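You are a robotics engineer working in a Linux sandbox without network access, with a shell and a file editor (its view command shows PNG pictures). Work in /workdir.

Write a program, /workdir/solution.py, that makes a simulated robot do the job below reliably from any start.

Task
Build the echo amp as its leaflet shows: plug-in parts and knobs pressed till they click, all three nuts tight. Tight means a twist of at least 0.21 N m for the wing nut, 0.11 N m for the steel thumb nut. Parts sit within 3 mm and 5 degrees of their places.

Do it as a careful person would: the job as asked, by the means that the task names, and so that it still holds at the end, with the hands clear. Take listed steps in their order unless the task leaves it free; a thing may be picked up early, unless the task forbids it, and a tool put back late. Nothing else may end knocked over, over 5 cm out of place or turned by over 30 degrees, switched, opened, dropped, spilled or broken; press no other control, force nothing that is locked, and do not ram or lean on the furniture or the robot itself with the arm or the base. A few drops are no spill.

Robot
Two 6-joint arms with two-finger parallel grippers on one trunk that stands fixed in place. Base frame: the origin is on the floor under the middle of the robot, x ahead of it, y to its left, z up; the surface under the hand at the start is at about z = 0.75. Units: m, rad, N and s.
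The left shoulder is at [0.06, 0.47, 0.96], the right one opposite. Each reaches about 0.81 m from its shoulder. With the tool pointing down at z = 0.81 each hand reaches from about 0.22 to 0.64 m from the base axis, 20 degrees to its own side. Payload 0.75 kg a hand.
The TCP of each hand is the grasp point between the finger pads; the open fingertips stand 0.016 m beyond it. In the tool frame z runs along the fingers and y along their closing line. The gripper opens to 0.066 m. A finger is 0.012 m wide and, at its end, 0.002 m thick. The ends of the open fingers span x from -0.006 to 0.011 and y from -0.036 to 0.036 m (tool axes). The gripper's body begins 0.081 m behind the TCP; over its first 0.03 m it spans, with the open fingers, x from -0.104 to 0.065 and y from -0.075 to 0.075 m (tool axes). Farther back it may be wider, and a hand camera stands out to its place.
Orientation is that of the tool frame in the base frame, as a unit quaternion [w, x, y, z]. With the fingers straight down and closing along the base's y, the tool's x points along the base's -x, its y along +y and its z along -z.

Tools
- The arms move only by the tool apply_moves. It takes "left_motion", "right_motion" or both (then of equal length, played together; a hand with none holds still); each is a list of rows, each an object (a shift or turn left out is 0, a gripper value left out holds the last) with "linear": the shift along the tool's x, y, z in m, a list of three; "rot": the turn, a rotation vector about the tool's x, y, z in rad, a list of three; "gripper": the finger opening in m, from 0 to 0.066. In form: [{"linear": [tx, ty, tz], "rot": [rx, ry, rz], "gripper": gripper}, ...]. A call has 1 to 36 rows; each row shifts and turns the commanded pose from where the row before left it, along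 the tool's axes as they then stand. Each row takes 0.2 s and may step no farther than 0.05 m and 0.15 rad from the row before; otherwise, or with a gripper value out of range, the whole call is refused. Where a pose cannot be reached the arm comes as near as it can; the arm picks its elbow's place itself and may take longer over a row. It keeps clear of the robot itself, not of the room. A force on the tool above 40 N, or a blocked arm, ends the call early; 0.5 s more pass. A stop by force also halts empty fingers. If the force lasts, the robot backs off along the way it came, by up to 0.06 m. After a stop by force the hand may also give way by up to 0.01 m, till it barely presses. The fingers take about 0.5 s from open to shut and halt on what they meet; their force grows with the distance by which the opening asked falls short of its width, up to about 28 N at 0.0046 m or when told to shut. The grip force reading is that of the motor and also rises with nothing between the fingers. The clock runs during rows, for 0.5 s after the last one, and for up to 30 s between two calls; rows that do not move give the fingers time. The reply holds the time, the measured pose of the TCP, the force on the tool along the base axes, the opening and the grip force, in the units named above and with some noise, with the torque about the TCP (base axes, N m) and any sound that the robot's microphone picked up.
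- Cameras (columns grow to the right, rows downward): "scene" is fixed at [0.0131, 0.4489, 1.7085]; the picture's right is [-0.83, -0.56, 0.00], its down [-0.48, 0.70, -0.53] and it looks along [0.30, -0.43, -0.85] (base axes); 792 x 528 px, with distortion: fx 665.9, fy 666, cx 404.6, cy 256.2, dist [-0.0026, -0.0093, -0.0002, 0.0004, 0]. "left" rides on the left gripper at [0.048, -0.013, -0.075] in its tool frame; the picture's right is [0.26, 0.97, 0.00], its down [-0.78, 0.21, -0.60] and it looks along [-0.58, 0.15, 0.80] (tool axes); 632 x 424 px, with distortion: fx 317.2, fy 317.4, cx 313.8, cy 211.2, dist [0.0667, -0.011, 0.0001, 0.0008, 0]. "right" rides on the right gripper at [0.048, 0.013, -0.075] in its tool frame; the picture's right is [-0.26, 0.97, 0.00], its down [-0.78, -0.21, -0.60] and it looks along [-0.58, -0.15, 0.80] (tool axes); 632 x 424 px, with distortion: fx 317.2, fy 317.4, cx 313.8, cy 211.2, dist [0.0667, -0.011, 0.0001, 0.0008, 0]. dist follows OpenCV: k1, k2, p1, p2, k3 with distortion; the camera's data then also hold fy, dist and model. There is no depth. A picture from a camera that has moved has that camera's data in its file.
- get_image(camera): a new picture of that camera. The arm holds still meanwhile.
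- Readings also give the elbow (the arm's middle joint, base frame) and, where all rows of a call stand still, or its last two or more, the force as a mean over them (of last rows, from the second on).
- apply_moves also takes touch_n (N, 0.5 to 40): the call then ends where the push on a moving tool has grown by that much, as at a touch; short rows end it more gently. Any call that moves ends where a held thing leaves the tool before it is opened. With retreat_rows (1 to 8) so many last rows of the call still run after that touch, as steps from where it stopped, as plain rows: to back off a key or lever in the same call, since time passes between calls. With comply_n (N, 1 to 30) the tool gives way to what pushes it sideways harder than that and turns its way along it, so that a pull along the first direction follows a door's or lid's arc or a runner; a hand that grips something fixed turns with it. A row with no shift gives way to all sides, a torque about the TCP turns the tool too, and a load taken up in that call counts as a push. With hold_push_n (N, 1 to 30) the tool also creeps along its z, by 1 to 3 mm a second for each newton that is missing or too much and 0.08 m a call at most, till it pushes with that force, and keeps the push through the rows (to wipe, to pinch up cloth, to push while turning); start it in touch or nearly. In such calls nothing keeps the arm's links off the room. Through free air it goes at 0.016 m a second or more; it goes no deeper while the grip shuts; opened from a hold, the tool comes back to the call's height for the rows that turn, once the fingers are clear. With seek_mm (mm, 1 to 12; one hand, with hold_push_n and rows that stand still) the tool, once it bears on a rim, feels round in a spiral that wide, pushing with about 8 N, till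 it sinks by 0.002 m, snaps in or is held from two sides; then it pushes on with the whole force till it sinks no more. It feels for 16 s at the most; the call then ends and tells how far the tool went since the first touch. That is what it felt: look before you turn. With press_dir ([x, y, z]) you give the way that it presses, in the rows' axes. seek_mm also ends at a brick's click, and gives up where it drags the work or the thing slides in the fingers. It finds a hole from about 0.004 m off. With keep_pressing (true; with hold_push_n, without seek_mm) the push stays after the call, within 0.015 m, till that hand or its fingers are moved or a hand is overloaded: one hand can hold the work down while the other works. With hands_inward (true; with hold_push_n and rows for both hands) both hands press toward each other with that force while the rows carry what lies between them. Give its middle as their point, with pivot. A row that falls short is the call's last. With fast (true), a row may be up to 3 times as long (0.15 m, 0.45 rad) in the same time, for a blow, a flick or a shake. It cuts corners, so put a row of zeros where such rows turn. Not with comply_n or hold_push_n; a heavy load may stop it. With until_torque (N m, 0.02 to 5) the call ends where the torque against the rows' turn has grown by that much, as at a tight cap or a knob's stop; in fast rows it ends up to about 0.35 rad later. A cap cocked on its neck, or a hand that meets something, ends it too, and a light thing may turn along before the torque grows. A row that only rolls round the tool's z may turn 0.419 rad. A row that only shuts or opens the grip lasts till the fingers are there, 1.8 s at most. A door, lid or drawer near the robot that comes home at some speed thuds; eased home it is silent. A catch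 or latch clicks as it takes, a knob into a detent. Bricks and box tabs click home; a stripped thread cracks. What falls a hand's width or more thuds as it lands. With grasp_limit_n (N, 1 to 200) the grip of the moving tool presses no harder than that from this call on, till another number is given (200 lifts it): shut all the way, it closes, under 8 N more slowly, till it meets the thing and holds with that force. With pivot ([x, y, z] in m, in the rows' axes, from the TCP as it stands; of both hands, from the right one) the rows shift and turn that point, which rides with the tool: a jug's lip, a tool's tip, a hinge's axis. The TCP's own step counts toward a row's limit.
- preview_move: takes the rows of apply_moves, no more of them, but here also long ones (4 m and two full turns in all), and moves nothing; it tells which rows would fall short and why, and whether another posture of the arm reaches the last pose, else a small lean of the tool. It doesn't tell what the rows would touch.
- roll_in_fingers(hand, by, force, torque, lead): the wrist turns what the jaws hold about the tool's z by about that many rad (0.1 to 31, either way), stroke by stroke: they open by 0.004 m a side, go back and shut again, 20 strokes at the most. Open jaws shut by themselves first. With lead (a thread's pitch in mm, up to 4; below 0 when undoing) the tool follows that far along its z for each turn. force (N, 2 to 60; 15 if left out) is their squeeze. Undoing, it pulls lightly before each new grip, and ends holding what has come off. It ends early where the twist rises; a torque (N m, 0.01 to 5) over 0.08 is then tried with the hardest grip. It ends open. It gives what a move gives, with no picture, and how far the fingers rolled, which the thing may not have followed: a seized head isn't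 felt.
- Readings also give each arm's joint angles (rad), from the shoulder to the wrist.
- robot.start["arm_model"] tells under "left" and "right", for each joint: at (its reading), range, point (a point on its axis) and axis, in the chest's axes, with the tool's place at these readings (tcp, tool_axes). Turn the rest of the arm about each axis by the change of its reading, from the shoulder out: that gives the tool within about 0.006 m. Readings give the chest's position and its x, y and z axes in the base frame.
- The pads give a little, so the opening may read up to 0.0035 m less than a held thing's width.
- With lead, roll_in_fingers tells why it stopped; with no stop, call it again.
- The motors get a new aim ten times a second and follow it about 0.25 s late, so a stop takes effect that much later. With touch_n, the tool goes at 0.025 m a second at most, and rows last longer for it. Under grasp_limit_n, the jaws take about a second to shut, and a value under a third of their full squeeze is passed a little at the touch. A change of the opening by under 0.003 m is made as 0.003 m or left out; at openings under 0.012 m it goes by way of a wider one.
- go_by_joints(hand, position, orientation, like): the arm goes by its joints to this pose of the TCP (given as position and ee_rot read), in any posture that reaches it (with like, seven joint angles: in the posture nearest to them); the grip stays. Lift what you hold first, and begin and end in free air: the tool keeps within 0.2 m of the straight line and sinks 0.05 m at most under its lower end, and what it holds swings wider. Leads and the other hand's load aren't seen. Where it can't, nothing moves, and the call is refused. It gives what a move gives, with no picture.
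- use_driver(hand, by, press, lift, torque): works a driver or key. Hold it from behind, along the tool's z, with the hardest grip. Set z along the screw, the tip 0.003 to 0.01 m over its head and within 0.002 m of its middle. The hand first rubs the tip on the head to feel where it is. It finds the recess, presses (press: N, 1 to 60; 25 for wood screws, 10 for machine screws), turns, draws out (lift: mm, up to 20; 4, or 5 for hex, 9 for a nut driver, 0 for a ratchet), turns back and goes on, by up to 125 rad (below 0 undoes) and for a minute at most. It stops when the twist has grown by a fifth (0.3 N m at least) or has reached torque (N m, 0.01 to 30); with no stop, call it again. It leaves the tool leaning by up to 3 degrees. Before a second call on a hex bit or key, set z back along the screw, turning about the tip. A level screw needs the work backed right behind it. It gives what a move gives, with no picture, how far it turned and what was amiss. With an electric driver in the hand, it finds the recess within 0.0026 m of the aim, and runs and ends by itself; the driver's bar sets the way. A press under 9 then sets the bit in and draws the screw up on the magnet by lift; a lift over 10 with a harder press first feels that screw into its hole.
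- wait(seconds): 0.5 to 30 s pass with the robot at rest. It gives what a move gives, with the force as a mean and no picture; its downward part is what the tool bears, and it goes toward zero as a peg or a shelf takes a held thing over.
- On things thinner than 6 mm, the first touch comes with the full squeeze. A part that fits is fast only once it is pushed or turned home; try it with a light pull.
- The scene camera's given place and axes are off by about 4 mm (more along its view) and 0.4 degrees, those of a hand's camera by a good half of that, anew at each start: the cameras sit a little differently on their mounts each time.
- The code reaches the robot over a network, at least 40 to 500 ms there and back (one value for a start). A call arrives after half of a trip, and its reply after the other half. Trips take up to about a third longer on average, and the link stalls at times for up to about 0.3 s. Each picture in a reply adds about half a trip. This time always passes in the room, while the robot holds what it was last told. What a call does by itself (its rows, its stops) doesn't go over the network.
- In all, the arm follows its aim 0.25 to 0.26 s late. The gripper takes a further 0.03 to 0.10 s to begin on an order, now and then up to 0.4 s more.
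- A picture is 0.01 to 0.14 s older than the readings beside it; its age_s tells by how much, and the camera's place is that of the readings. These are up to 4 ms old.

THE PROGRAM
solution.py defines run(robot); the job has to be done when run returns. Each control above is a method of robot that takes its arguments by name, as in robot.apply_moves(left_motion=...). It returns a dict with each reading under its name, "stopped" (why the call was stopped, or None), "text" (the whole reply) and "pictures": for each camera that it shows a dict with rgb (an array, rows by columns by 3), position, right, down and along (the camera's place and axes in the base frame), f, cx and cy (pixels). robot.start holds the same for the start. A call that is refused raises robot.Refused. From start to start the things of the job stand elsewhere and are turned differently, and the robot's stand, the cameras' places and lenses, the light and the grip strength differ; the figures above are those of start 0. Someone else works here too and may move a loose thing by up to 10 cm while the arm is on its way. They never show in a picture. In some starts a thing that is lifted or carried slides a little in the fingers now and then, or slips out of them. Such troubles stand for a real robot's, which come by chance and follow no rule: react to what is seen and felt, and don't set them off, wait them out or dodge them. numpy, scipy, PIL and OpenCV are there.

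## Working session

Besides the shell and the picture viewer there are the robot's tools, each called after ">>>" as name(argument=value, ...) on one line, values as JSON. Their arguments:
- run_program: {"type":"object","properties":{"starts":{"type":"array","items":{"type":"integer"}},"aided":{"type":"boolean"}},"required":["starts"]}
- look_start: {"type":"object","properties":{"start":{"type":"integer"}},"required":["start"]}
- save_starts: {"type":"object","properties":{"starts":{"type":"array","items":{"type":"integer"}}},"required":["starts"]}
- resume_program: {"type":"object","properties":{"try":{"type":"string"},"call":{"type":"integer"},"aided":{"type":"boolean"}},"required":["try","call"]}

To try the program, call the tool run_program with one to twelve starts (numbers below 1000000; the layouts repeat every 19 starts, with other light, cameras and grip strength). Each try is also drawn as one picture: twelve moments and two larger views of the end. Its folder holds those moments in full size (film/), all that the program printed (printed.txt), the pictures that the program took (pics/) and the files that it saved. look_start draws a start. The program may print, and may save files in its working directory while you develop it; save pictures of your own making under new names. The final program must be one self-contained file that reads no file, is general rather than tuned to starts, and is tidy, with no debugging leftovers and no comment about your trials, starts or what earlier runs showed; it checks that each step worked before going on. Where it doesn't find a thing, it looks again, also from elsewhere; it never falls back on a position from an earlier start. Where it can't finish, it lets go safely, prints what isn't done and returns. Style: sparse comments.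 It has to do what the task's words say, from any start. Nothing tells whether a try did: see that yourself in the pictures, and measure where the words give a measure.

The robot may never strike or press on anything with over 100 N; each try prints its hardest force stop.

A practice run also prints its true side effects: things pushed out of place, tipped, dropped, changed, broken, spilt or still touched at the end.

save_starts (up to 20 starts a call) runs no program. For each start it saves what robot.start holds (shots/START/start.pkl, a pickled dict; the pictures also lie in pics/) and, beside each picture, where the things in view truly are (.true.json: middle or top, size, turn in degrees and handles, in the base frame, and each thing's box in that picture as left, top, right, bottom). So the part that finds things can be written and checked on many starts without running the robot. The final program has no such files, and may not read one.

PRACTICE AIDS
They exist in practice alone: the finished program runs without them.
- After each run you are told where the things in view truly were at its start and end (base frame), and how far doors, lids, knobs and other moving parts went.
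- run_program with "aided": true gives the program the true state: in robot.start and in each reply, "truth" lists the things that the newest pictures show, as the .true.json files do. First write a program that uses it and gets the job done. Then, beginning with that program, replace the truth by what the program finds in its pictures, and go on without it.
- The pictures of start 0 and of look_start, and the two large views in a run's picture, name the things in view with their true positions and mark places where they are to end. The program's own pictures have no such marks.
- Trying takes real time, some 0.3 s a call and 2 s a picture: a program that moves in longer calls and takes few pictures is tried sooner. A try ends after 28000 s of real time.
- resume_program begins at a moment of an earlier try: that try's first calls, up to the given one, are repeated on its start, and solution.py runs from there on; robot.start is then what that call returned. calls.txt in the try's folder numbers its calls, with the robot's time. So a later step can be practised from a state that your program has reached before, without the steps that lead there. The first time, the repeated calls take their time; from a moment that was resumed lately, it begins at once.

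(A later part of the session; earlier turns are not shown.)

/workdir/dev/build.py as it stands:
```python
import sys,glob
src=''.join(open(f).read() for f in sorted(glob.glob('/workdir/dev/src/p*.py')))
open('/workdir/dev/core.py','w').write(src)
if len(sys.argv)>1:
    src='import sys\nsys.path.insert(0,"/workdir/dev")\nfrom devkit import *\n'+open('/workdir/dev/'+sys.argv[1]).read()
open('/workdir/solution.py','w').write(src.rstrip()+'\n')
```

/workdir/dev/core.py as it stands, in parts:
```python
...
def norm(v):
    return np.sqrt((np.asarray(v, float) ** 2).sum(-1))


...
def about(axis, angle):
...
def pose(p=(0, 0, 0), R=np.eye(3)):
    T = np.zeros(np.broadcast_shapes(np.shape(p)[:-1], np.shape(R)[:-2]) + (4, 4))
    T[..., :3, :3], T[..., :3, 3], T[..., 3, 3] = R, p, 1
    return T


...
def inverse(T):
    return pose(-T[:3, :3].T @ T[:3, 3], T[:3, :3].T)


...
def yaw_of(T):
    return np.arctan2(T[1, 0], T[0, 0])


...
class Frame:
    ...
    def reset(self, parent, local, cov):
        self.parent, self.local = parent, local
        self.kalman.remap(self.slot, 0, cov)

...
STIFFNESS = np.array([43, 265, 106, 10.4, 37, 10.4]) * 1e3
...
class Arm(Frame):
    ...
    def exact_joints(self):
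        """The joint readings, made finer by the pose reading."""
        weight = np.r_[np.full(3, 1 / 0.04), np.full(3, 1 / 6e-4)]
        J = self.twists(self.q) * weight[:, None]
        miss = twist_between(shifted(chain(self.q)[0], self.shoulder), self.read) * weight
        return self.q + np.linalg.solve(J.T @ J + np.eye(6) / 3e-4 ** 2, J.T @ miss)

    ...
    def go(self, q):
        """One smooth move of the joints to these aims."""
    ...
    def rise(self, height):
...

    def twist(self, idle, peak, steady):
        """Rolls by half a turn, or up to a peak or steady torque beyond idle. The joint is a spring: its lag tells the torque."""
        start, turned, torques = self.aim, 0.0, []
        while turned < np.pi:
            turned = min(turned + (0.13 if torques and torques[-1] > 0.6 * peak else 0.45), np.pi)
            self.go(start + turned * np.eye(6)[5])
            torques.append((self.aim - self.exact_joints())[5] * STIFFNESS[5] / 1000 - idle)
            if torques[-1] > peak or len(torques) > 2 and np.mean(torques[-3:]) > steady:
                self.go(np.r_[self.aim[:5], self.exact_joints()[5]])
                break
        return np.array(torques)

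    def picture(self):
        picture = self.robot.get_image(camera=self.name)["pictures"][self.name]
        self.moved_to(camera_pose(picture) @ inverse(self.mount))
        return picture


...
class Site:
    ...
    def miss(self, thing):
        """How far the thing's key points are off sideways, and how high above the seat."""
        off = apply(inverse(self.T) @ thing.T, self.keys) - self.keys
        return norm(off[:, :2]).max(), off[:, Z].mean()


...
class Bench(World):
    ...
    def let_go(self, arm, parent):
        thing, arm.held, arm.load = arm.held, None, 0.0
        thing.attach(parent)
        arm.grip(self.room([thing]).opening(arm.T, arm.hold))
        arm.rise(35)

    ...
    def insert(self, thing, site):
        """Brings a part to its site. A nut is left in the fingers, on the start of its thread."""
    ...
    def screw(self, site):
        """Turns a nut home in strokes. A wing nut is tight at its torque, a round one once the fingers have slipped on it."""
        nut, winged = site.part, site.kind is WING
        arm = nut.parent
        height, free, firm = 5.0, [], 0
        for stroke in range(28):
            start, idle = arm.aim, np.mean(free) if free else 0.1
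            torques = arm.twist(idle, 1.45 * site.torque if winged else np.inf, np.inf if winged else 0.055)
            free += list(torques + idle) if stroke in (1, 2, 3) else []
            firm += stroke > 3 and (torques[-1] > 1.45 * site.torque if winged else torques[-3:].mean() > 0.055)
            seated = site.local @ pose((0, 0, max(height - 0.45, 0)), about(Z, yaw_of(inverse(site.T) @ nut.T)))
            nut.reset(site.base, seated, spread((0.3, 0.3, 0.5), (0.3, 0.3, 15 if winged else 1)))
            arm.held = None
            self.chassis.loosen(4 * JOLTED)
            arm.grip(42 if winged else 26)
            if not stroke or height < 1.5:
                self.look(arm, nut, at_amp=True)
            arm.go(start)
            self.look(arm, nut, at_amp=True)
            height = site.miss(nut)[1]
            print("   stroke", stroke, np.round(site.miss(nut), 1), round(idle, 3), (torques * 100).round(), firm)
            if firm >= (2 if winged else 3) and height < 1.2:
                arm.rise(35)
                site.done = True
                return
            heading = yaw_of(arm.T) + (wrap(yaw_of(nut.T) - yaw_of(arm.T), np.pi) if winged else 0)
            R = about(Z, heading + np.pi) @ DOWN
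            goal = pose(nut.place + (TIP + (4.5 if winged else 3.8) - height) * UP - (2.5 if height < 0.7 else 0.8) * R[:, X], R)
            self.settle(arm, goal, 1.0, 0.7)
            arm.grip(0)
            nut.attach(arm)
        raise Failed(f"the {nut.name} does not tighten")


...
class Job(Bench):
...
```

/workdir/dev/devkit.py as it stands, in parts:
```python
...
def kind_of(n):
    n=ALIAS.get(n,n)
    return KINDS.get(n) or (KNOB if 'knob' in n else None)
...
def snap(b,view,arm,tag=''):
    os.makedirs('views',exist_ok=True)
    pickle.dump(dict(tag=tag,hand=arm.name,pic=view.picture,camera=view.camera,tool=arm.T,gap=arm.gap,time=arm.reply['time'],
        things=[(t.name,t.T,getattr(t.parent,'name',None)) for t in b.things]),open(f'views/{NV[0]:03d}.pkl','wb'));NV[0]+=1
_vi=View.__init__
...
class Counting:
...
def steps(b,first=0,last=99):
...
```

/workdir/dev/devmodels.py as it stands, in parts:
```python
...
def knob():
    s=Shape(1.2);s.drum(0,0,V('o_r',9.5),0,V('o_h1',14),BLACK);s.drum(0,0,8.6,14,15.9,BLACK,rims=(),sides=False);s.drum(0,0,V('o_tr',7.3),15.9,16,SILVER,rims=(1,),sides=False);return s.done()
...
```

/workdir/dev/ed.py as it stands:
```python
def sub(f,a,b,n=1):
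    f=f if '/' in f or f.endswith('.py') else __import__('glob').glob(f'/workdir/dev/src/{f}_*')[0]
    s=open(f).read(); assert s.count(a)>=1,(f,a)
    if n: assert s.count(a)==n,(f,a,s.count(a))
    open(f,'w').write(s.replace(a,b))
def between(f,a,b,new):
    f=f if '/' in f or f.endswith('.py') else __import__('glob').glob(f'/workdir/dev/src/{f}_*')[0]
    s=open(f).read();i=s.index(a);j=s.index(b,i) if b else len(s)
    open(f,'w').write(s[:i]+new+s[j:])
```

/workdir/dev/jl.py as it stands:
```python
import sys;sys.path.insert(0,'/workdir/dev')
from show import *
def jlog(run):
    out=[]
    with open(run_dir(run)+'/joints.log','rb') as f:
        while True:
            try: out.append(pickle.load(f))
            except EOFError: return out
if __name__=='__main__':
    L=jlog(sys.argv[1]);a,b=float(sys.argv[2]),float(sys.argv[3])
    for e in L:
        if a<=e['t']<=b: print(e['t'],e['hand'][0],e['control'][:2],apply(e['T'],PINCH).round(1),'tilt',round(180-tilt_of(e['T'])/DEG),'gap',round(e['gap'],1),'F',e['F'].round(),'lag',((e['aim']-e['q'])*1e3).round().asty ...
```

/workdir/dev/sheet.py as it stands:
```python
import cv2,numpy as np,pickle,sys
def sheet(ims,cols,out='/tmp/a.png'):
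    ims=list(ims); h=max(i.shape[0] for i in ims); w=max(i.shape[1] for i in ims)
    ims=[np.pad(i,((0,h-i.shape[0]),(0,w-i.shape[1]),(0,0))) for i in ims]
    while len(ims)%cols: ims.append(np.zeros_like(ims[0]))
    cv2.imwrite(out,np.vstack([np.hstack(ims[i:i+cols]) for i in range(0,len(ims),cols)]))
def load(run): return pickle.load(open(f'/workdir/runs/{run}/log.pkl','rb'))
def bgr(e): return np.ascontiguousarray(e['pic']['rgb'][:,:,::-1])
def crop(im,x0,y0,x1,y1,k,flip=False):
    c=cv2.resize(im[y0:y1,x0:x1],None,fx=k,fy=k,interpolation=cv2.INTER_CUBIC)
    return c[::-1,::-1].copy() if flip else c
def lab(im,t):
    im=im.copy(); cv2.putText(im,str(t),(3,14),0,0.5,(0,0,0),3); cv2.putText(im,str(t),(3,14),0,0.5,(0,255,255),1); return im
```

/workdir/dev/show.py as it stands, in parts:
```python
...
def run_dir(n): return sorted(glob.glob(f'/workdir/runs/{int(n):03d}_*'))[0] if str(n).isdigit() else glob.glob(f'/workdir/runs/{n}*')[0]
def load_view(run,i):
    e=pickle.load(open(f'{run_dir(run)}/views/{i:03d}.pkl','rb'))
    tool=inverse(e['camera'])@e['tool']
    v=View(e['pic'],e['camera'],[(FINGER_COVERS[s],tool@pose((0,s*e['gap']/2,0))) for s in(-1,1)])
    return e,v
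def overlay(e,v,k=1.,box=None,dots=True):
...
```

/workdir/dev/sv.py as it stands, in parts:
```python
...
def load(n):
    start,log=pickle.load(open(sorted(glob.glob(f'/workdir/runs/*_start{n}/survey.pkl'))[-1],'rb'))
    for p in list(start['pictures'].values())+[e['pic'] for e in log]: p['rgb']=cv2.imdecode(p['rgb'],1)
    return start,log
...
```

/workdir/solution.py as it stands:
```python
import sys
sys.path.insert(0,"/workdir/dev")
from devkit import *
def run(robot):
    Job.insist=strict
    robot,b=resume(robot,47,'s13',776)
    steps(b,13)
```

>>> resume_program(try="047_start0", call=776)

```text
start 0: the program ran to its end; ended at 1688 s after 592 calls; force stops 0; side effects: none; picture: runs/049_start0/film.png
truly, at the start (base frame, m): amplifier chassis middle [0.466, -0.03, 0.786], turned -88.0 degrees; ring transformer middle [0.346, 0.15, 0.763], turned -51.0 degrees; clamp disc middle [0.307, -0.032, 0.754], turned -39.0 degrees; main board middle [0.513, -0.228, 0.764], turned -90.0 degrees; tone board middle [0.512, -0.314, 0.772], turned 0.0 degrees; amplifier hood middle [0.488, 0.214, 0.795], turned 89.0 degrees; wing nut middle [0.394, 0.392, 0.757], turned -120.0 degrees; capacitor middle [0.454, -0.504, 0.758], turned 93.0 degrees; capacitor middle [0.373, -0.202, 0.758], turned 28.0 degrees; heat sink middle [0.578, -0.266, 0.757], turned -21.0 degrees; relay middle [0.313, -0.348, 0.758], turned 6.0 degrees; blue player module middle [0.311, -0.207, 0.769], turned -108.0 degrees; red radio module middle [0.297, -0.25, 0.769], turned -108.0 degrees; flat fuse middle [0.597, -0.384, 0.753], turned 28.0 degrees; steel thumb nut middle [0.325, -0.513, 0.755], turned -107.0 degrees; steel thumb nut middle [0.387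, -0.346, 0.755], turned -18.0 degrees
truly, at the end (base frame, m): amplifier chassis middle [0.313, 0.032, 0.786], turned -78.0 degrees; tone board middle [0.268, 0.022, 0.802], turned -78.0 degrees; amplifier hood middle [0.313, 0.031, 0.802], turned -78.0 degrees; steel thumb nut middle [0.316, -0.058, 0.816], turned -26.0 degrees; amplifier knob middle [0.264, 0.041, 0.821], turned -30.0 degrees; amplifier knob middle [0.6, 0.216, 0.758], turned -84.0 degrees; amplifier knob middle [0.272, 0.004, 0.821], turned -67.0 degrees; short white lead middle [0.313, -0.585, 0.752]; short white lead middle [0.395, -0.585, 0.752]; module holder middle [0.296, -0.251, 0.754], turned -108.0 degrees; short white lead middle [0.477, -0.585, 0.752]; narrow white plug middle [0.334, -0.671, 0.753], turned 93.0 degrees; wide white plug middle [0.292, -0.672, 0.754], turned -90.0 degrees; wide white plug middle [0.374, -0.672, 0.754], turned -90.0 degrees; narrow white plug middle [0.416, -0.671, 0.753], turned 93.0 degrees; narrow board rest middle [0.433, -0.248, 0.755], turned -90.0 degrees

  v73 r|hood 0.97/121 0.1 0.1|chass 1.00/33 0.2 0.0|tone  0.71/35 0.0 0.0|thumb 0.87/62 0.1 0.0
   stroke 12 [0.1 0.2] 0.034 [7. 4. 7.] 3
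SAVED s17 call 1284 t 1598.2
===== 17 knob
PLAN knob left grip 0 19 tilt 0 at [516. 399. 750.] stop None cost 0.0 0.1s
  v74 l|knob 0.97/118 0.7 0.1
  v75 l|knob 0.99/124 0.1 0.1
  v76 l|knob 0.95/107 2.0 0.2
  v77 l|hood 0.97/160 0.9 0.0|chass 1.00/63 0.1 0.0|tone  0.65/15 0.0 0.0|knob 0.97/110 0.4 0.1
  v78 l|hood 1.00/102 0.3 0.0|chass 0.98/60 0.3 0.0|tone  NO 0.83/10 0.0 0.0|knob 0.93/106 0.2 0.0
   enter 0 1 [ 0.17 14.68] [0.33 7.24] [ 1.1 -0.6  3.9]
    #1308 go t=1627.4  ['heard: snap']
   press 7 [ 4.2 -8.1 15.5] -1.3 heard: snap
   seat [ 0.21 -0.51]
  v79 l|hood 0.98/154 0.4 0.0|chass 1.00/24 0.1 0.0|tone  0.76/54 0.1 0.0|knob 0.99/121 0.5 0.0
   left True [ 0.45 -0.02]
SAVED s18 call 1312 t 1631.2
===== 18 knob
PLAN knob left grip 0 19 tilt 0 at [518. 351. 750.] stop None cost 0.0 0.1s
  v80 l|knob 0.96/117 0.4 0.2
  v81 l|knob 0.95/121 0.2 0.2
  v82 l|knob 0.97/109 2.0 0.1
  v83 l|hood 0.94/96 0.3 0.0|chass 1.00/26 0.1 0.0|tone  0.68/21 0.1 0.0|knob 0.92/103 0.5 0.1
  v84 l|hood 0.91/92 0.2 0.1|chass 1.00/24 0.1 0.0|tone  NO 0.54/7 0.0 0.0|knob 0.93/104 0.2 0.0
   enter 0 1 [ 0.24 15.15] [0.22 6.82] [ 1.6 -1.6  4. ]
   press 7 [ 5.1 -8.1 14.8] -0.4 
    #1335 go t=1655.1  ['heard: snap']
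   press 10 [  5.3 -10.4  16.8] -1.5 heard: snap
   seat [ 0.24 -0.93]
  v85 l|hood 0.91/139 0.2 0.1|chass 1.00/23 0.0 0.0|tone  0.69/36 0.1 0.0|knob 0.97/120 0.5 0.0
   left True [ 0.49 -0.02]
SAVED s19 call 1339 t 1659.0
===== 19 knob
PLAN knob left grip 0 19 tilt 0 at [316. 243. 750.] stop None cost 0.0 0.0s
  v86 l|knob 0.97/118 0.6 0.4
  v87 l|knob 0.99/124 0.1 0.1
  v88 l|knob 0.96/110 1.7 0.2
  v89 l|hood 0.82/82 0.4 0.1|chass 1.00/26 0.1 0.0|tone  NO 0.45/9 0.0 0.0|knob 0.94/107 0.3 0.0
  v90 l|hood 0.89/79 0.8 0.2|chass 1.00/24 0.1 0.0|tone  NO 0.23/3 0.0 0.0|knob 0.95/108 0.1 0.0
   enter 0 1 [ 0.54 14.57] [0.35 7.16] [ 1.5 -2.2  2.8]
   press 7 [ 2.9 -6.4 12.6] -0.9 
    #1364 go t=1684.3  ['heard: snap']
   press 10 [  5.6 -13.   15.2] -2.9 heard: snap
   seat [ 0.91 -2.16]
  v91 l|hood 0.88/95 0.8 0.2|chass 1.00/23 0.0 0.0|tone  0.79/19 0.1 0.0|knob 0.98/120 0.6 0.0
   left True [ 0.54 -0.03]
SAVED s20 call 1368 t 1687.7
===== 20 knob
FAIL Failed('no way to bring the knob to its place') plan:1859 < plan:116 < lift:1893 < fetch:1910 < insert:1960 < fill:2117 < strict:139 < steps:134
SAVED fail call 1368 t 1687.7
```

```bash
cd /workdir/dev; grep -v "^  v\|SAVED" /workdir/runs/049_start0/printed.txt | cut -c1-150 | sed -n 8,60p; sed -n 14,45p /workdir/runs/049_start0/printed.txt | grep "^  v" | cut -c1-130
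```

```text
===== 14 hood
PLAN hood left grip 0 9 tilt 0 at [491. 211. 751.] stop None cost 0.0 0.0s
   enter 0 1 [ 0.92 18.66] [1.01 9.91] [ 1.2 -1.4  1.2]
   seat [1.54 0.93]
   left True [0.79 0.13]
===== 15 thumb nut
PLAN thumb nut right grip 3 14 tilt 16 at [ 387. -349.  750.] stop (array([460.,   0., 750.]), 0) cost 8.1 0.2s
PLAN thumb nut left grip 3 14 tilt 16 at [461.  -1. 750.] stop (array([440., 210., 750.]), 0) cost 4.2 0.2s
PLAN thumb nut left grip 0 14 tilt 0 at [439. 212. 750.] stop None cost 0.5 0.1s
   enter 0 0 [ 0.39 12.66] [0.44 7.17] [ 1.5 -1.4  3.7]
   stroke 0 [0.4 4.9] 0.1 [ 1. -3. -2. -2. -4. -4. -4.] 0
   stroke 1 [0.2 4.3] 0.1 [ -8. -10.  -7.  -2.  -3.  -4.  -4.] 0
   stroke 2 [0.4 3.7] 0.045 [3. 1. 5. 3. 5. 5. 4.] 0
   stroke 3 [0.3 3.2] 0.064 [ 1.  1.  3.  1. -0. -0. -1.] 0
   stroke 4 [0.2 2.7] 0.065 [-2. -4. -2. -6. -1. -1. -1.] 0
   stroke 5 [0.2 2.3] 0.065 [-2. -2. -7. -0. -3.  0. -3.] 0
   stroke 6 [0.1 1.8] 0.065 [ 3.  3.  3. -2.  2.  0. -4.] 0
   stroke 7 [0.1 1.5] 0.065 [ 5.  3. -4.  3.  1. -3. -5.] 0
   stroke 8 [0.3 1.5] 0.065 [-2. -0. -2. -2.  1. -1.  1.] 0
   stroke 9 [0.4 1.1] 0.065 [ 0. -4. -0. -2. -0. -1. -3.] 0
   stroke 10 [0.5 0.8] 0.065 [-5. -6. -2. -2. -3. -3. -5.] 0
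   stroke 11 [0.2 0.2] 0.065 [ 0. -4.  1.  1. -3.  3.  6.] 0
   stroke 12 [0.1 0.1] 0.065 [13. 12.  3.] 1
   stroke 13 [0.1 0.1] 0.065 [14.  3. 12.] 2
   stroke 14 [0.1 0.1] 0.065 [14.  7.  4.] 3
===== 16 thumb nut
PLAN thumb nut right grip 0 14 tilt 0 at [ 324. -516.  750.] stop None cost 0.5 0.1s
   enter 0 0 [ 0.19 13.12] [0.7 6.6] [0.9 3.9 3.8]
   stroke 0 [0.2 4.6] 0.1 [-4. -9. -5. -6. -7.  3. -0.] 0
   stroke 1 [0.1 4.1] 0.1 [-9. -8. -6. -3. -5. -7. -1.] 0
   stroke 2 [0.1 3.7] 0.046 [ 2. -2. -1. -1. -3. -3. -6.] 0
   stroke 3 [0.1 3.2] 0.037 [ 1. -2. -2.  3. -1. -2. -1.] 0
   stroke 4 [0.1 2.8] 0.034 [ 3.  3.  3.  2.  3.  3. -4.] 0
   stroke 5 [0.1 2.4] 0.034 [-1.  4. -3.  7. -2. -1. -3.] 0
   stroke 6 [0. 2.] 0.034 [-1.  2. -0.  1. -3.  0.  4.] 0
   stroke 7 [0.1 1.6] 0.034 [ 4. -0. -1. -1. -2.  2. -2.] 0
   stroke 8 [0.1 1.2] 0.034 [-1. -3. -0.  1. -2.  3. -3.] 0
   stroke 9 [0.1 1. ] 0.034 [ 1. -1.  6. -0.  5.  7.  4.] 0
   stroke 10 [0.  0.6] 0.034 [-3.  6. -5.  2.  5.  4.  7.] 1
   stroke 11 [0.  0.4] 0.034 [-1.  5.  5.  7.] 2
   stroke 12 [0.1 0.2] 0.034 [7. 4. 7.] 3
===== 17 knob
PLAN knob left grip 0 19 tilt 0 at [516. 399. 750.] stop None cost 0.0 0.1s
   enter 0 1 [ 0.17 14.68] [0.33 7.24] [ 1.1 -0.6  3.9]
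    #1308 go t=1627.4  ['heard: snap']
   press 7 [ 4.2 -8.1 15.5] -1.3 heard: snap
   seat [ 0.21 -0.51]
   left True [ 0.45 -0.02]
===== 18 knob
PLAN knob left grip 0 19 tilt 0 at [518. 351. 750.] stop None cost 0.0 0.1s
   enter 0 1 [ 0.24 15.15] [0.22 6.82] [ 1.6 -1.6  4. ]
   press 7 [ 5.1 -8.1 14.8] -0.4 
    #1335 go t=1655.1  ['heard: snap']
  v6 l|main  0.87/540 0.7 0.1|chass 0.85/210 0.2 0.0|tone  0.86/295 0.2 0.1
  v7 l|hood 0.95/88 0.6 0.1
  v8 l|hood 0.98/100 0.3 0.0
  v9 l|hood 0.95/53 1.6 0.3
  v10 l|hood 0.93/51 0.1 0.1
  v11 l|hood 0.94/52 0.1 0.0
  v12 l|hood 0.98/95 0.3 0.3|tone  0.86/38 0.9 0.4|hood 0.98/96 0.1 0.0
  v13 r|thumb 0.99/67 0.4 0.1
  v14 r|thumb 0.90/63 0.1 0.1
  v15 r|thumb 0.98/65 0.4 1.3
  v16 r|thumb 0.91/60 0.1 0.2
  v17 r|thumb 0.91/62 1.8 0.0
  v18 l|thumb 0.94/66 1.3 0.0
  v19 l|thumb 0.91/64 0.1 0.0
  v20 l|thumb 0.97/65 1.5 1.3
  v21 l|thumb 0.91/61 0.3 0.2
  v22 l|thumb 0.88/61 2.0 0.0
  v23 l|thumb 0.93/70 0.3 0.0
  v24 l|thumb 0.87/68 0.1 0.0
  v25 l|thumb 0.95/63 1.7 2.8
  v26 l|hood 0.88/54 0.4 0.0|tone  NO 0.71/10 0.0 0.0|thumb 0.92/60 0.1 0.2
```

```bash
cd /workdir/dev; cat > /tmp/q.py <<'E'
import sys;sys.path.insert(0,'/workdir/dev')
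from show import *
for i in range(int(sys.argv[2]),int(sys.argv[3]),int(sys.argv[4])):
    e=pickle.load(open(f'{run_dir(sys.argv[1])}/views/{i:03d}.pkl','rb'))
    d={n:T for n,T,_ in e['things']}
    print(i,d['chassis'][:2,3].round(1),round(yaw_of(d['chassis'])/DEG,1),end=' | ')
E
python3 /tmp/q.py 47 28 58 2; echo;  python3 /tmp/q.py 49 26 74 3; sed -n 1,60p e13.py
```

```text
28 [333.5  -4.8] -88.1 | 30 [333.5  -4.5] -88.1 | 32 [331.7  -0.5] -86.4 | 34 [330.1   3.2] -84.8 | 36 [329.6   5.4] -84.2 | 38 [328.2   8.2] -82.9 | 40 [327.3  10.9] -81.9 | 42 [326.2  13.5] -80.8 | 44 [324.9  16.6] -79.3 | 46 [324.   18.8] -78.6 | 48 [323.6  20.7] -78.2 | 50 [322.6  24.1] -77.0 | 52 [321.2  26.4] -75.7 | 54 [320.   28.4] -75.6 | 56 [319.7  28.6] -75.6 | 
26 [319.2  28. ] -76.3 | 29 [319.6  28.2] -75.8 | 32 [318.3  29.9] -75.9 | 35 [317.8  30.8] -76.0 | 38 [317.5  31.4] -76.1 | 41 [317.4  31.9] -76.1 | 44 [316.6  32.1] -76.4 | 47 [316.1  32.4] -76.5 | 50 [316.2  32.5] -76.4 | 53 [316.2  32.5] -76.4 | 56 [316.1  31.9] -76.3 | 59 [315.8  32.4] -76.5 | 62 [315.7  31.8] -76.7 | 65 [315.2  31. ] -77.1 | 68 [314.7  29.8] -77.3 | 71 [314.6  30.1] -77.5 | def run(robot):
    robot,b=resume(robot,27,'red',533);L,R=b.arms
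    robot=robot._r
    import re
    def probe(arm,T1,T2):
        cur=shifted(chain(arm.aim)[0],arm.shoulder);rows=[]
        for A,B in((cur,raised(cur,60)),(raised(cur,60),T1),(T1,T2)):
            s=inverse(A)@B;rows.append({"linear":(s[:3,3]/1000).tolist(),"rot":turn_vector(s[:3,:3]).tolist()})
        r=robot.preview_move(**{arm.name+'_motion':rows});return r['text']
    first=True
    for y in (0,-100,-200,-300,-400):
        for name,Rm in(('cam in',DOWN),('dummy in',about(Z,np.pi*.95)@DOWN),('tilt48',DOWN@about(Y,-48*DEG))):
            x0=330 if 'tilt' not in name else 420
            T1=pose((x0,y,800),Rm);t=probe(R,T1,shifted(T1,(-250,0,0)))
            if first: print(t[:900]);first=False
            m=re.findall(r'row (\d+): ([^;]*); short by ([\d.]+)',t)
            print(y,name,[(a,w[:40],'wrist x',round(apply(T1,(0,0,-200))[0]-250+1000*float(s))) for a,w,s in m])
```

```bash
cd /workdir/dev; python3 - <<'E'
from ed import *
between('p5','    def twist(self, idle','    def picture(','''    def twist(self, angle, pace, limit=np.inf):
        """Rolls in steps, by this angle or up to a torque. The joint is a spring: its lag tells the torque at each step."""
        start, turned, torques = self.aim, 0.0, [0.0]
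        while turned < angle and torques[-1] < limit:
            turned = min(turned + (pace if torques[-1] < 0.7 * limit else 0.13), angle)
            self.go(start + turned * np.eye(6)[5])
            torques.append((self.aim - self.exact_joints())[5] * STIFFNESS[5] / 1000)
        return np.array(torques[1:])

''')
between('p9','        height, free, firm = 5.0','            nut.reset(site.base, seated','''        height, free, proof, near_seat = 5.0, [], 0.0, False
        for stroke in range(32):
            start, idle = arm.aim, np.mean(free) if free else 0.1
            if winged:
                extra = arm.twist(np.pi, 0.45, idle + 1.45 * site.torque) - idle
                proof += 0.5 * (stroke > 3 and extra[-1] >= 1.45 * site.torque)
            else:
                extra = (arm.twist(1.8, 0.3) if near_seat else arm.twist(np.pi, 0.45)) - idle
                proof += near_seat * max(extra.mean(), 0) / (2.7 * site.torque)
            free += list(extra + idle) if 0 < stroke < 6 else []
            height = max(height - (arm.aim - start)[5] / 7.3, 0)
            seated = site.local @ pose((0, 0, height), about(Z, yaw_of(inverse(site.T) @ nut.T)))
''')
between('p9','            print("   stroke"','                arm.rise(35)','''            near_seat = height < 0.7 or stroke > 6 and extra.mean() > 0.06
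            print("   stroke", stroke, np.round(site.miss(nut), 1), round(idle, 3), (extra * 100).round(), round(proof, 2), TRUE(self, nut))
            if proof >= 1 and height < 1.2:
''')
sub('p9','(2.5 if height < 0.7 else 0.8)','(2.5 if near_seat else 0.8)')
s=open('devkit.py').read()
s=s.replace("things=[(t.name,t.T,getattr(t.parent,'name',None)) for t in b.things])","things=[(t.name,t.T,getattr(t.parent,'name',None)) for t in b.things],truth=b.robot.truth)")
s+='''
def TRUE(b,thing):
    c=[t for t in b.robot.truth or [] if kind_of(t['name']) is thing.kind]
    if not c: return ''
    t=min(c,key=lambda t:norm(np.array(t['centre'])*1000-thing.middle));return f"T z{t['centre'][2]*1000:.1f} y{t['yaw']:.0f}"
core.TRUE=TRUE
'''
open('devkit.py','w').write(s)
E
cat > e16.py <<'E'
def run(robot):
    Job.insist=strict
    t=time.time()
    steps(Job(Counting(robot)))
    print('wall',time.strftime('%H:%M',time.gmtime(t)),time.strftime('%H:%M',time.gmtime()),'cpu',round(time.process_time()))
E
python3 build.py e16.py
```

```text
(no output)
```

>>> run_program(starts=[1,2,3,4], aided=true)

```text
start 1: the program ran to its end; ended at 963 s after 602 calls; force stops 1, the hardest at 40 N; side effects: am can0 is still touched; picture: runs/050_start1/film.png
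truly, at the start (base frame, m): amplifier chassis middle [0.47, 0.07, 0.786], turned -94.0 degrees; ring transformer middle [0.318, 0.172, 0.763], turned 83.0 degrees; clamp disc middle [0.32, 0.277, 0.754], turned 170.0 degrees; main board middle [0.489, -0.134, 0.764], turned -92.0 degrees; tone board middle [0.402, -0.305, 0.772], turned -1.0 degrees; amplifier hood middle [0.47, 0.344, 0.795], turned -95.0 degrees; wing nut middle [0.282, 0.361, 0.757], turned 53.0 degrees; capacitor middle [0.503, -0.407, 0.758], turned -17.0 degrees; capacitor middle [0.415, -0.365, 0.758], turned 134.0 degrees; heat sink middle [0.313, -0.241, 0.757], turned 54.0 degrees; relay middle [0.59, -0.277, 0.758], turned 67.0 degrees; blue player module middle [0.367, -0.086, 0.769], turned -91.0 degrees; red radio module middle [0.366, -0.131, 0.769], turned -91.0 degrees; flat fuse middle [0.62, -0.206, 0.753], turned 120.0 degrees; steel thumb nut middle [0.284, -0.419, 0.755], turned 71.0 degrees; steel thumb nut middle [0.318, 0.031, 0.755], turned 78.0 degrees
truly, at the end (base frame, m): amplifier chassis middle [0.332, 0.064, 0.786], turned -92.0 degrees; ring transformer middle [0.364, 0.125, 0.77], turned 118.0 degrees; clamp disc middle [0.363, 0.126, 0.787], turned -151.0 degrees; main board middle [0.361, 0.03, 0.77], turned -92.0 degrees; tone board middle [0.286, 0.065, 0.802], turned -92.0 degrees; amplifier hood middle [0.47, 0.344, 0.795], turned -95.0 degrees; wing nut middle [0.364, 0.125, 0.798], turned 32.0 degrees; capacitor middle [0.514, -0.296, 0.758], turned 75.0 degrees; capacitor middle [0.415, -0.365, 0.758], turned 134.0 degrees; steel thumb nut middle [0.284, -0.419, 0.755], turned 71.0 degrees; amplifier knob middle [0.49, 0.495, 0.758], turned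 154.0 degrees; amplifier knob middle [0.405, 0.529, 0.758], turned 22.0 degrees; amplifier knob middle [0.603, 0.356, 0.758], turned -73.0 degrees; amplifier knob middle [0.349, 0.492, 0.758], turned -39.0 degrees; short white lead middle [0.477, -0.485, 0.752]; short black lead middle [0.559, -0.484, 0.752]
5
  v78 r|fuse 0.99/68 0.2 0.8
  v79 r|fuse 0.99/112 0.6 0.2
PLAN fuse right grip 0 19.0 tilt 0 at [ 470. -279.  750.] stop None cost 0.0 0.0s
  v80 r|fuse 0.94/85 1.4 0.4
  v81 r|fuse 0.81/79 0.1 0.1
  v82 r|fuse 0.73/60 1.1 0.5
  v83 r|main  0.77/423 0.1 0.1|chass 0.78/123 0.1 0.0|fuse 0.75/61 0.1 0.2
  v84 r|main  0.68/313 0.0 0.0|chass 0.77/127 0.0 0.0|fuse 0.74/59 0.1 0.2
   enter 0 0 [0.36 6.09] [0.55 1.29] [1.9 1.9 4.5]
   press 7 [ 3.4  4.7 14.2] -0.3 
    #524 go t=828.5  ['heard: snap']
   press 10 [ 5.8  9.5 17.6] -1.2 heard: snap
   seat [ 0.95 -1.93]
  v85 r|main  0.73/485 0.8 0.1|chass 0.83/148 0.3 0.0|fuse 0.92/69 0.5 0.3
   left True [0.51 0.01]
SAVED s8 call 528 t 832.4
===== 8 relay
PLAN relay right grip 0 15 tilt 0 at [ 587. -281.  750.] stop None cost 0.0 0.0s
  v86 r|relay 0.99/101 0.7 0.4
  v87 r|relay 0.94/102 0.2 0.3
  v88 r|relay 0.79/62 0.7 1.5
  v89 r|main  0.70/391 0.5 0.1|chass 0.95/99 0.4 0.0|relay 0.84/65 0.3 0.3
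  v90 r|main  0.65/258 0.1 0.0|chass 1.00/51 0.2 0.0|relay 0.95/73 0.4 1.2
   enter 0 0 [0.43 5.58] [0.29 1.39] [1.7 2.  3.3]
   press 7 [ 7.8 11.1 15.8] -0.1 
   press 10 [ 8.1 11.1 18.3] -0.3 
   press 13 [ 6.7 10.3 21.7] -0.5 
   press 16 [ 6.5  8.  24.8] -0.6 
   seat [0.74 0.43]
  v91 r|main  0.74/399 0.1 0.0|chass 0.95/173 0.1 0.0|relay 0.91/69 1.8 2.2
   left True [1.75 0.21]
  v92 r|main  0.75/422 0.1 0.0|chass 0.71/141 0.1 0.0|relay 1.00/44 0.6 0.4
    #566 go t=896.5  ['heard: snap']
   press 10 [ 9.3 12.7 19.1] -1.5 heard: snap
SAVED s9 call 568 t 898.9
===== 9 capacitor
  v93 r top capacitor [-0.59] 0.82
PLAN capacitor right grip 9 16.0 tilt 0 at [ 502. -398.  758.] stop (array([ 523., -303.,  758.]), 90) cost 11.6 1.5s
  v94 r|capac 0.98/65 0.7 0.1
  v95 r|capac 0.90/75 0.2 0.1
  v96 r|capac 0.94/66 0.6 1.4
  v97 r|capac 0.91/65 0.1 0.1
  v98 r|capac 0.91/66 2.4 0.1
PLAN capacitor right grip 18 16.0 tilt 40 at [ 522. -301.  758.] stop (array([460.,  80., 750.]), 0) cost 8.6 1.5s
  v99 r|capac 0.98/80 0.7 0.1
  v100 r|capac 0.99/86 0.2 0.1
    #602 ap t=963.1 stopped in row 1 (right hand): the force on the tool passed its limit at 40 N (the reading []
FAIL Stopped('stopped in row 1 (right hand): the force on the tool passed its limit at 40 N (the readings are from after the stop); the commanded pose is now the measured one') call:974 < call:88 < follow:991 < grip:994 < take:1747 < lift:1896 < fetch:1907 < insert:1957 < fill:2120 < strict:139 < steps:134
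SAVED fail call 602 t 963.1
wall 03:26 03:39 cpu 91

start 2: the program ran to its end; ended at 235 s after 180 calls; force stops 0; side effects: none; picture: runs/050_start2/film.png
truly, at the start (base frame, m): amplifier chassis middle [0.477, 0.076, 0.786], turned -91.0 degrees; ring transformer middle [0.308, 0.159, 0.763], turned 76.0 degrees; clamp disc middle [0.375, 0.258, 0.754], turned -113.0 degrees; main board middle [0.491, -0.127, 0.764], turned -86.0 degrees; tone board middle [0.326, -0.288, 0.772], turned 88.0 degrees; amplifier hood middle [0.445, 0.42, 0.795], turned 94.0 degrees; wing nut middle [0.465, 0.25, 0.757], turned 121.0 degrees; capacitor middle [0.559, -0.266, 0.758], turned -174.0 degrees; capacitor middle [0.285, -0.352, 0.758], turned 50.0 degrees; heat sink middle [0.432, -0.284, 0.757], turned -163.0 degrees; relay middle [0.544, -0.333, 0.758], turned 80.0 degrees; blue player module middle [0.295, -0.086, 0.769], turned -86.0 degrees; red radio module middle [0.299, -0.131, 0.769], turned -86.0 degrees; flat fuse middle [0.311, 0.031, 0.753], turned -166.0 degrees; steel thumb nut middle [0.35, -0.403, 0.755], turned -132.0 degrees; steel thumb nut middle [0.662, -0.366, 0.755], turned 173.0 degrees
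truly, at the end (base frame, m): amplifier chassis middle [0.316, 0.057, 0.786], turned -90.0 degrees; ring transformer middle [0.346, 0.118, 0.77], turned 126.0 degrees; clamp disc middle [0.338, 0.306, 0.754], turned -111.0 degrees; main board middle [0.491, -0.127, 0.764], turned -86.0 degrees; tone board middle [0.326, -0.288, 0.772], turned 88.0 degrees; amplifier hood middle [0.445, 0.42, 0.795], turned 94.0 degrees; wing nut middle [0.465, 0.25, 0.757], turned 121.0 degrees; capacitor middle [0.559, -0.266, 0.758], turned -174.0 degrees; capacitor middle [0.285, -0.352, 0.758], turned 50.0 degrees; heat sink middle [0.432, -0.284, 0.757], turned -163.0 degrees; relay middle [0.544, -0.333, 0.758], turned 80.0 degrees; blue player module middle [0.295, -0.086, 0.769], turned -86.0 degrees; red radio module middle [0.299, -0.131, 0.769], turned -86.0 degrees; flat fuse middle [0.364, -0.13, 0.753], turned 1.0 degrees; steel thumb nut middle [0.35, -0.403, 0.755], turned -132.0 degrees; steel thumb nut middle [0.662, -0.366, 0.755], turned 173.0 degrees
|hood 1.52* 0.30 0.20|main 1.40* 0.14 0.06|tone 1.27* 0.19 0.19|ring 1.41* 0.12 0.07|heat 1.57* 0.88 0.74|clam 1.57* 0.77 0.50|blue 1.20* 0.61 0.48|red  1.10* 0.36 0.28|rela 1.49* 0.55 0.22|capa 1.39* 1.38* 0.72 0.60|fuse 1.41*|knob 1.34* 1.31* 1.30* 1.29* 0.90 0.76|wing 1.30* 0.81 0.76|thum 1.30* 1.20* 0.71 0.57
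SAVED s1 call 60 t 104.2
   berth [-160.  -20.    0.] 12.9 stay 132.8 ['ring transformer', 'fuse']
PLAN ring transformer left grip 0 56 tilt 0 at [316. 155. 750.] stop (array([320., 330., 750.]), 0) cost 3.7 0.4s
  v0 l|ring  0.80/86 0.9 0.2
  v1 l|ring  0.94/109 0.1 0.9
  v2 l|ring  0.92/108 0.7 0.3
  v3 l|ring  0.92/107 0.1 0.1
  v4 l|ring  0.83/94 2.5 0.3
  v5 l top fuse [0.39] 0.90
PLAN fuse right grip 31 19.0 tilt 0 at [320.  19. 753.] stop (array([ 370., -121.,  752.]), 90) cost 3.7 0.9s
  v6 r|fuse 0.87/88 1.7 0.3
  v7 r|fuse 0.99/109 0.3 0.1
  v8 r|fuse 0.68/44 0.9 1.1
  v9 r|fuse 0.73/47 0.1 1.6
  v10 r|fuse 0.91/93 1.5 0.2
  v11 l|chass 0.90/518 0.4 0.1
  v12 l|chass 0.87/290 0.2 0.1
  v13 l|chass 0.90/182 0.9 0.3
   haul left [-160.  -20.    0.] [-0.  -0.3 -0. ] 7.8
  v14 l|chass 0.89/173 1.4 1.0
   haul left [-109.  -16.    0.] [-0.  -0.6 -1.5] 7.8
  v15 l|chass 0.92/169 1.7 0.7
   haul left [-47.  -0.   0.] [-0.  -0.7  0.7] 7.8
  v16 l|chass 0.88/154 1.0 0.2
   haul left [ 1. -3. -0.] [-0.  -0.6 -1.1] 7.8
  v17 l|chass 0.86/472 0.3 0.1
   berth [0. 0. 0.] 8.6 stay 8.6 []
SAVED s2 call 153 t 205.7
===== 2 ring transformer
PLAN ring transformer left grip 0 56 tilt 0 at [322. 329. 750.] stop None cost 0.0 0.1s
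  v18 l|ring  0.84/92 0.5 0.1
  v19 l|ring  0.92/105 0.4 0.1
  v20 l|ring  0.86/101 1.2 0.2
  v21 l|chass 0.83/128 0.4 0.1|ring  0.92/104 0.3 0.3
  v22 l|chass 0.94/163 0.2 0.1|ring  0.88/102 0.1 0.1
   enter 0 0 [ 0.33 49.04] [ 0.92 40.92] [0.7 0.5 2.1]
   seat [1.04 0.18]
  v23 l|chass 0.94/300 0.2 0.1|ring  0.93/101 0.8 0.1
   left True [0.73 0.04]
SAVED s3 call 177 t 230.2
===== 3 clamp disc
PLAN clamp disc left grip 0 16 tilt 0 at [383. 253. 750.] stop None cost 0.0 0.0s
  v24 l|clamp NO 0.05/7 0.0 0.0
FAIL Failed('the clamp disc is not where it was') check:1739 < take:1742 < lift:1896 < fetch:1907 < insert:1957 < fill:2120 < strict:139 < steps:134
SAVED fail call 180 t 234.9
wall 03:26 03:31 cpu 74

start 3: the program ran to its end; ended at 1068 s after 776 calls; force stops 0; side effects: none; picture: runs/050_start3/film.png
truly, at the start (base frame, m): amplifier chassis middle [0.527, 0.0, 0.786], turned -90.0 degrees; ring transformer middle [0.377, 0.013, 0.763], turned -146.0 degrees; clamp disc middle [0.354, 0.256, 0.754], turned 36.0 degrees; main board middle [0.563, -0.178, 0.764], turned -90.0 degrees; tone board middle [0.418, -0.391, 0.772], turned 99.0 degrees; amplifier hood middle [0.524, 0.23, 0.795], turned -90.0 degrees; wing nut middle [0.44, 0.427, 0.757], turned -153.0 degrees; capacitor middle [0.388, -0.097, 0.758], turned -142.0 degrees; capacitor middle [0.475, -0.279, 0.758], turned -126.0 degrees; heat sink middle [0.51, -0.35, 0.757], turned 110.0 degrees; relay middle [0.572, -0.277, 0.758], turned 102.0 degrees; blue player module middle [0.395, -0.185, 0.769], turned -107.0 degrees; red radio module middle [0.382, -0.228, 0.769], turned -107.0 degrees; flat fuse middle [0.681, -0.226, 0.753], turned 171.0 degrees; steel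 thumb nut middle [0.638, -0.433, 0.755], turned 168.0 degrees; steel thumb nut middle [0.637, -0.254, 0.755], turned 65.0 degrees
truly, at the end (base frame, m): amplifier chassis middle [0.361, 0.023, 0.786], turned -84.0 degrees; ring transformer middle [0.384, 0.088, 0.77], turned -168.0 degrees; clamp disc middle [0.384, 0.088, 0.787], turned 80.0 degrees; main board middle [0.395, -0.008, 0.77], turned -84.0 degrees; tone board middle [0.315, 0.018, 0.802], turned -84.0 degrees; amplifier hood middle [0.524, 0.23, 0.795], turned -90.0 degrees; wing nut middle [0.384, 0.088, 0.798], turned -154.0 degrees; capacitor middle [0.403, 0.033, 0.782], turned -1.0 degrees; capacitor middle [0.38, 0.031, 0.782], turned 49.0 degrees; heat sink middle [0.413, -0.008, 0.785], turned -84.0 degrees; relay middle [0.413, -0.048, 0.777], turned 96.0 degrees; blue player module middle [0.395, -0.185, 0.769], turned -107.0 degrees; red radio module middle [0.382, -0.228, 0.769], turned -107.0 degrees; flat fuse middle [0.389, -0.048, 0.777], turned 96.0 degrees; steel thumb nut middle [0.638, -0.433, 0.755], turned 168.0 degrees; steel thumb nut middle [0.637, -0.254, 0.755], turned 65.0 degrees
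 9.2 1.7s
  v111 r|capac 0.63/53 0.2 0.1
  v112 r|capac 0.62/56 0.2 0.1
  v113 r|capac 0.91/70 0.9 1.0
  v114 r|capac 0.94/73 0.1 0.0
  v115 r|capac 0.97/99 2.4 0.0
PLAN capacitor right grip 1 16.0 tilt 8 at [ 402. -389.  750.] stop None cost 0.4 0.0s
  v116 r|capac 0.89/92 0.6 0.1
  v117 r|capac 0.90/97 0.2 0.1
  v118 r|capac 0.97/98 0.4 0.2
  v119 r|main  0.79/367 0.3 0.1|chass 0.69/233 0.3 0.1|tone  0.80/127 0.0 0.0|capac 0.76/86 0.4 0.1
  v120 r|main  0.76/267 0.2 0.0|chass 0.75/167 0.1 0.0|tone  0.79/116 0.0 0.0|capac 0.64/80 0.2 0.1
   enter 0 1 [0.24 6.84] [0.89 1.73] [2.2 5.3 6.5]
    #702 go t=972.9  ['heard: snap']
   press 7 [ 8.1 13.  15. ] -1.2 heard: snap
   seat [0.6  0.53]
  v121 r|main  0.74/383 0.1 0.1|chass 0.69/248 0.2 0.1|tone  0.82/285 0.0 0.0|capac 0.82/75 0.2 0.0
   left True [0.18 0.02]
SAVED s11 call 706 t 976.1
===== 11 heat sink
PLAN heat sink right grip 18 40.0 tilt 0 at [ 491. -355.  757.] stop (array([ 469., -359.,  757.]), 90) cost 11.1 0.8s
  v122 r|heat  0.89/244 0.6 0.3
  v123 r|heat  0.88/266 0.2 0.1
  v124 r|heat  0.87/300 0.7 0.2
  v125 r|heat  0.93/314 0.4 0.2
  v126 r|heat  0.87/240 2.0 0.4
PLAN heat sink right grip 27 40.0 tilt 40 at [ 470. -358.  757.] stop (array([ 480., -370.,  750.]), 0) cost 8.1 0.8s
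  v127 r|heat  0.85/195 0.5 0.2
  v128 r|heat  0.81/216 0.2 0.1
  v129 r|heat  0.85/243 0.9 1.3
  v130 r|heat  0.85/162 0.1 0.3
  v131 r|heat  0.89/178 1.4 0.6
PLAN heat sink right grip 10 14.0 tilt 8 at [ 481. -369.  750.] stop None cost 0.3 0.0s
  v132 r|heat  0.91/309 0.6 0.4
  v133 r|heat  0.74/294 0.2 0.3
  v134 r|heat  0.86/241 0.6 0.6
  v135 r|main  0.79/250 0.2 0.0|chass 0.80/57 0.2 0.0|tone  0.70/206 0.2 0.0|heat  0.86/244 0.2 0.3
  v136 r|main  0.66/224 0.2 0.0|chass 0.79/54 0.1 0.0|tone  0.80/126 0.0 0.0|heat  0.88/239 0.1 0.2
   enter 0 1 [0.46 6.51] [0.48 0.9 ] [1.6 2.4 4.8]
   press 7 [ 6.5  9.  14.9] -0.3 
    #769 go t=1059.2  ['heard: snap']
   press 10 [12.7 16.2 15.8] -1.2 heard: snap
   seat [ 0.21 -0.32]
  v137 r|main  0.68/366 0.1 0.0|chass 0.92/92 0.1 0.1|tone  0.71/211 0.2 0.0|heat  0.91/299 0.6 0.5
   left True [0.59 0.01]
SAVED s12 call 773 t 1062.4
===== 12 blue module
PLAN blue module right grip 0 5 tilt 0 at [ 390. -186.  754.] stop None cost 0.2 0.0s
  v138 r|blue  NO 0.54/102 0.0 0.0
FAIL Failed('the blue module is not where it was') check:1739 < take:1742 < lift:1896 < fetch:1907 < insert:1957 < fill:2120 < strict:139 < steps:134
SAVED fail call 776 t 1067.5
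wall 03:26 03:41 cpu 114

start 4: the program ran to its end; ended at 105 s after 62 calls; force stops 0; side effects: none; picture: runs/050_start4/film.png
truly, at the start (base frame, m): amplifier chassis middle [0.442, -0.03, 0.786], turned -88.0 degrees; ring transformer middle [0.339, 0.162, 0.763], turned -15.0 degrees; clamp disc middle [0.31, 0.283, 0.754], turned 98.0 degrees; main board middle [0.524, -0.254, 0.764], turned -86.0 degrees; tone board middle [0.591, -0.453, 0.772], turned 98.0 degrees; amplifier hood middle [0.459, 0.225, 0.795], turned -91.0 degrees; wing nut middle [0.584, 0.219, 0.757], turned 106.0 degrees; capacitor middle [0.323, -0.131, 0.758], turned 48.0 degrees; capacitor middle [0.598, -0.287, 0.758], turned 45.0 degrees; heat sink middle [0.437, -0.39, 0.757], turned -167.0 degrees; relay middle [0.329, -0.223, 0.758], turned 87.0 degrees; blue player module middle [0.388, -0.224, 0.769], turned -92.0 degrees; red radio module middle [0.386, -0.269, 0.769], turned -92.0 degrees; flat fuse middle [0.319, -0.36, 0.753], turned -77.0 degrees; steel thumb nut middle [0.54, -0.111, 0.755], turned -130.0 degrees; steel thumb nut middle [0.549, -0.488, 0.755], turned 160.0 degrees
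truly, at the end (base frame, m): amplifier chassis middle [0.442, -0.03, 0.786], turned -88.0 degrees; ring transformer middle [0.339, 0.162, 0.763], turned -15.0 degrees; clamp disc middle [0.31, 0.283, 0.754], turned 98.0 degrees; main board middle [0.524, -0.254, 0.764], turned -86.0 degrees; tone board middle [0.591, -0.453, 0.772], turned 98.0 degrees; amplifier hood middle [0.459, 0.225, 0.795], turned -91.0 degrees; wing nut middle [0.584, 0.219, 0.757], turned 106.0 degrees; capacitor middle [0.361, -0.055, 0.758], turned -21.0 degrees; capacitor middle [0.598, -0.287, 0.758], turned 45.0 degrees; heat sink middle [0.437, -0.39, 0.757], turned -167.0 degrees; relay middle [0.329, -0.223, 0.758], turned 87.0 degrees; blue player module middle [0.388, -0.224, 0.769], turned -92.0 degrees; red radio module middle [0.386, -0.269, 0.769], turned -92.0 degrees; flat fuse middle [0.319, -0.36, 0.753], turned -77.0 degrees; steel thumb nut middle [0.54, -0.111, 0.755], turned -130.0 degrees; steel thumb nut middle [0.549, -0.488, 0.755], turned 160.0 degrees
|hood 1.50* 0.38 0.27|main 1.37* 0.19 0.17|tone 1.33* 0.18 0.13|ring 1.41* 0.14 0.10|heat 1.60* 0.79 0.60|clam 1.70* 0.70 0.64|blue 1.11* 0.48 0.38|red  1.08* 0.39 0.29|rela 1.44* 0.45 0.23|capa 1.43* 1.41* 0.84 0.71|fuse 1.41* 0.22 0.19|knob 1.55* 1.54* 1.51* 1.49* 0.92 0.82|wing 1.24* 0.99 0.99|thum 1.41* 1.37* 0.86 0.70
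SAVED s1 call 60 t 100.7
   berth [-110.   30.    0.] 5.9 stay 84.9 ['capacitor']
FAIL Failed('the capacitor is not where it was') find_top:1719 < lift:1889 < clear_away:1874 < make_room:2106 < strict:139 < steps:132
SAVED fail call 62 t 105.3
wall 03:26 03:30 cpu 84
```

```bash
cd /workdir/dev; python3 jl.py 050_start1 950 970; python3 - <<'E'
import sys;sys.path.insert(0,'/workdir/dev')
from show import *
sheet([lab(overlay(*load_view(r,i),3,(200,60,440,230)),i) for r,i in(('050_start1',100),('050_start3',138),('047_start0',139),('047_start0',145))],2)
E
grep -h "stroke" ../runs/050_start[13]/printed.txt | cut -c1-110 | awk 'NR%1==0' | sed -n '9,15p;23,32p'
```

```text
953.1 r ap [ 507.9 -294.   801.7] tilt 40 gap 33.6 F [1. 2. 4.] lag [ -2  -6   7 -14  -6  15]  
955.1 r go [ 510.3 -294.2  798.1] tilt 42 gap 33.6 F [2. 2. 3.] lag [ -1  -4   5 -15  -2  12]  
956.4 r go [ 506.1 -295.6  772.9] tilt 40 gap 33.6 F [-8. -5.  4.] lag [ -2  -3 -15   4  -2   2]  
958.3 r go [ 506.9 -296.3  773.2] tilt 41 gap 33.6 F [ 7.  6. -6.] lag [ -2 -25   2  -8   1   6]  
959.5 r go [ 505.9 -296.5  758.9] tilt 40 gap 33.8 F [-8. -5.  5.] lag [ -2  -2 -16   6  -3   2]  
960.7 r go [ 506.8 -296.8  770.7] tilt 41 gap 33.6 F [ 7.  5. -8.] lag [ -1 -31   2   0   1 -10]  
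962.0 r go [ 505.8 -296.4  758.7] tilt 40 gap 33.6 F [-9. -4.  7.] lag [ -2  -1 -13  -9  -2  17]  
963.1 r ap [ 506.7 -298.5  758.8] tilt 40 gap 21.4 F [-0.  4.  2.] lag [0 0 0 0 0 0]  stopped in row 1 (right hand): the force on the tool passed its limit at 40 N (the readings are from after the stop); the commanded pose is now the measured one
   stroke 8 [0.2 1.2] 0.082 [-1.  1. -1. -1. -0. -2. -1.] 0.0 T z800.0 y-82
   stroke 9 [0.1 0.6] 0.082 [ 1. -3.  5. -0.  3. -2. -2.] 0.0 T z799.0 y99
   stroke 10 [0.1 0.1] 0.082 [-2.  3.  6.  5.  2.  2.  1.] 0.0 T z799.0 y-79
   stroke 11 [ 0.1 -0.3] 0.082 [-4.  0.  5.  8.  7.  0.  2.] 0.0 T z798.0 y102
   stroke 12 [0. 0.] 0.082 [ 9. 24. 11. 31.] 0.5 T z798.0 y48
   stroke 13 [0. 0.] 0.082 [33.] 1.0 T z798.0 y32
   stroke 0 [0.1 5. ] 0.1 [ 0. -2.  0. -4. -4. -4. -1.] 0.0 T z804.0 y91
   stroke 8 [0.2 1.3] 0.085 [-4. -4. -2. -1.  0.  0. -1.] 0.0 T z800.0 y104
   stroke 9 [0.1 0.6] 0.085 [-4. -6.  4. -3. -7.  2. -8.] 0.0 T z799.0 y-75
   stroke 10 [0.1 0.3] 0.085 [ 2.  7.  7.  4. -1.  2.  2.] 0.0 T z799.0 y107
   stroke 11 [ 0.2 -0.2] 0.085 [ 1.  4.  2.  4. -0.  1.  5.] 0.0 T z798.0 y-69
   stroke 12 [ 0.  -0.1] 0.085 [ 9. 16. 27. 21. 29. 33.] 0.5 T z798.0 y-139
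   stroke 13 [0. 0.] 0.085 [47.] 1.0 T z798.0 y-154
```

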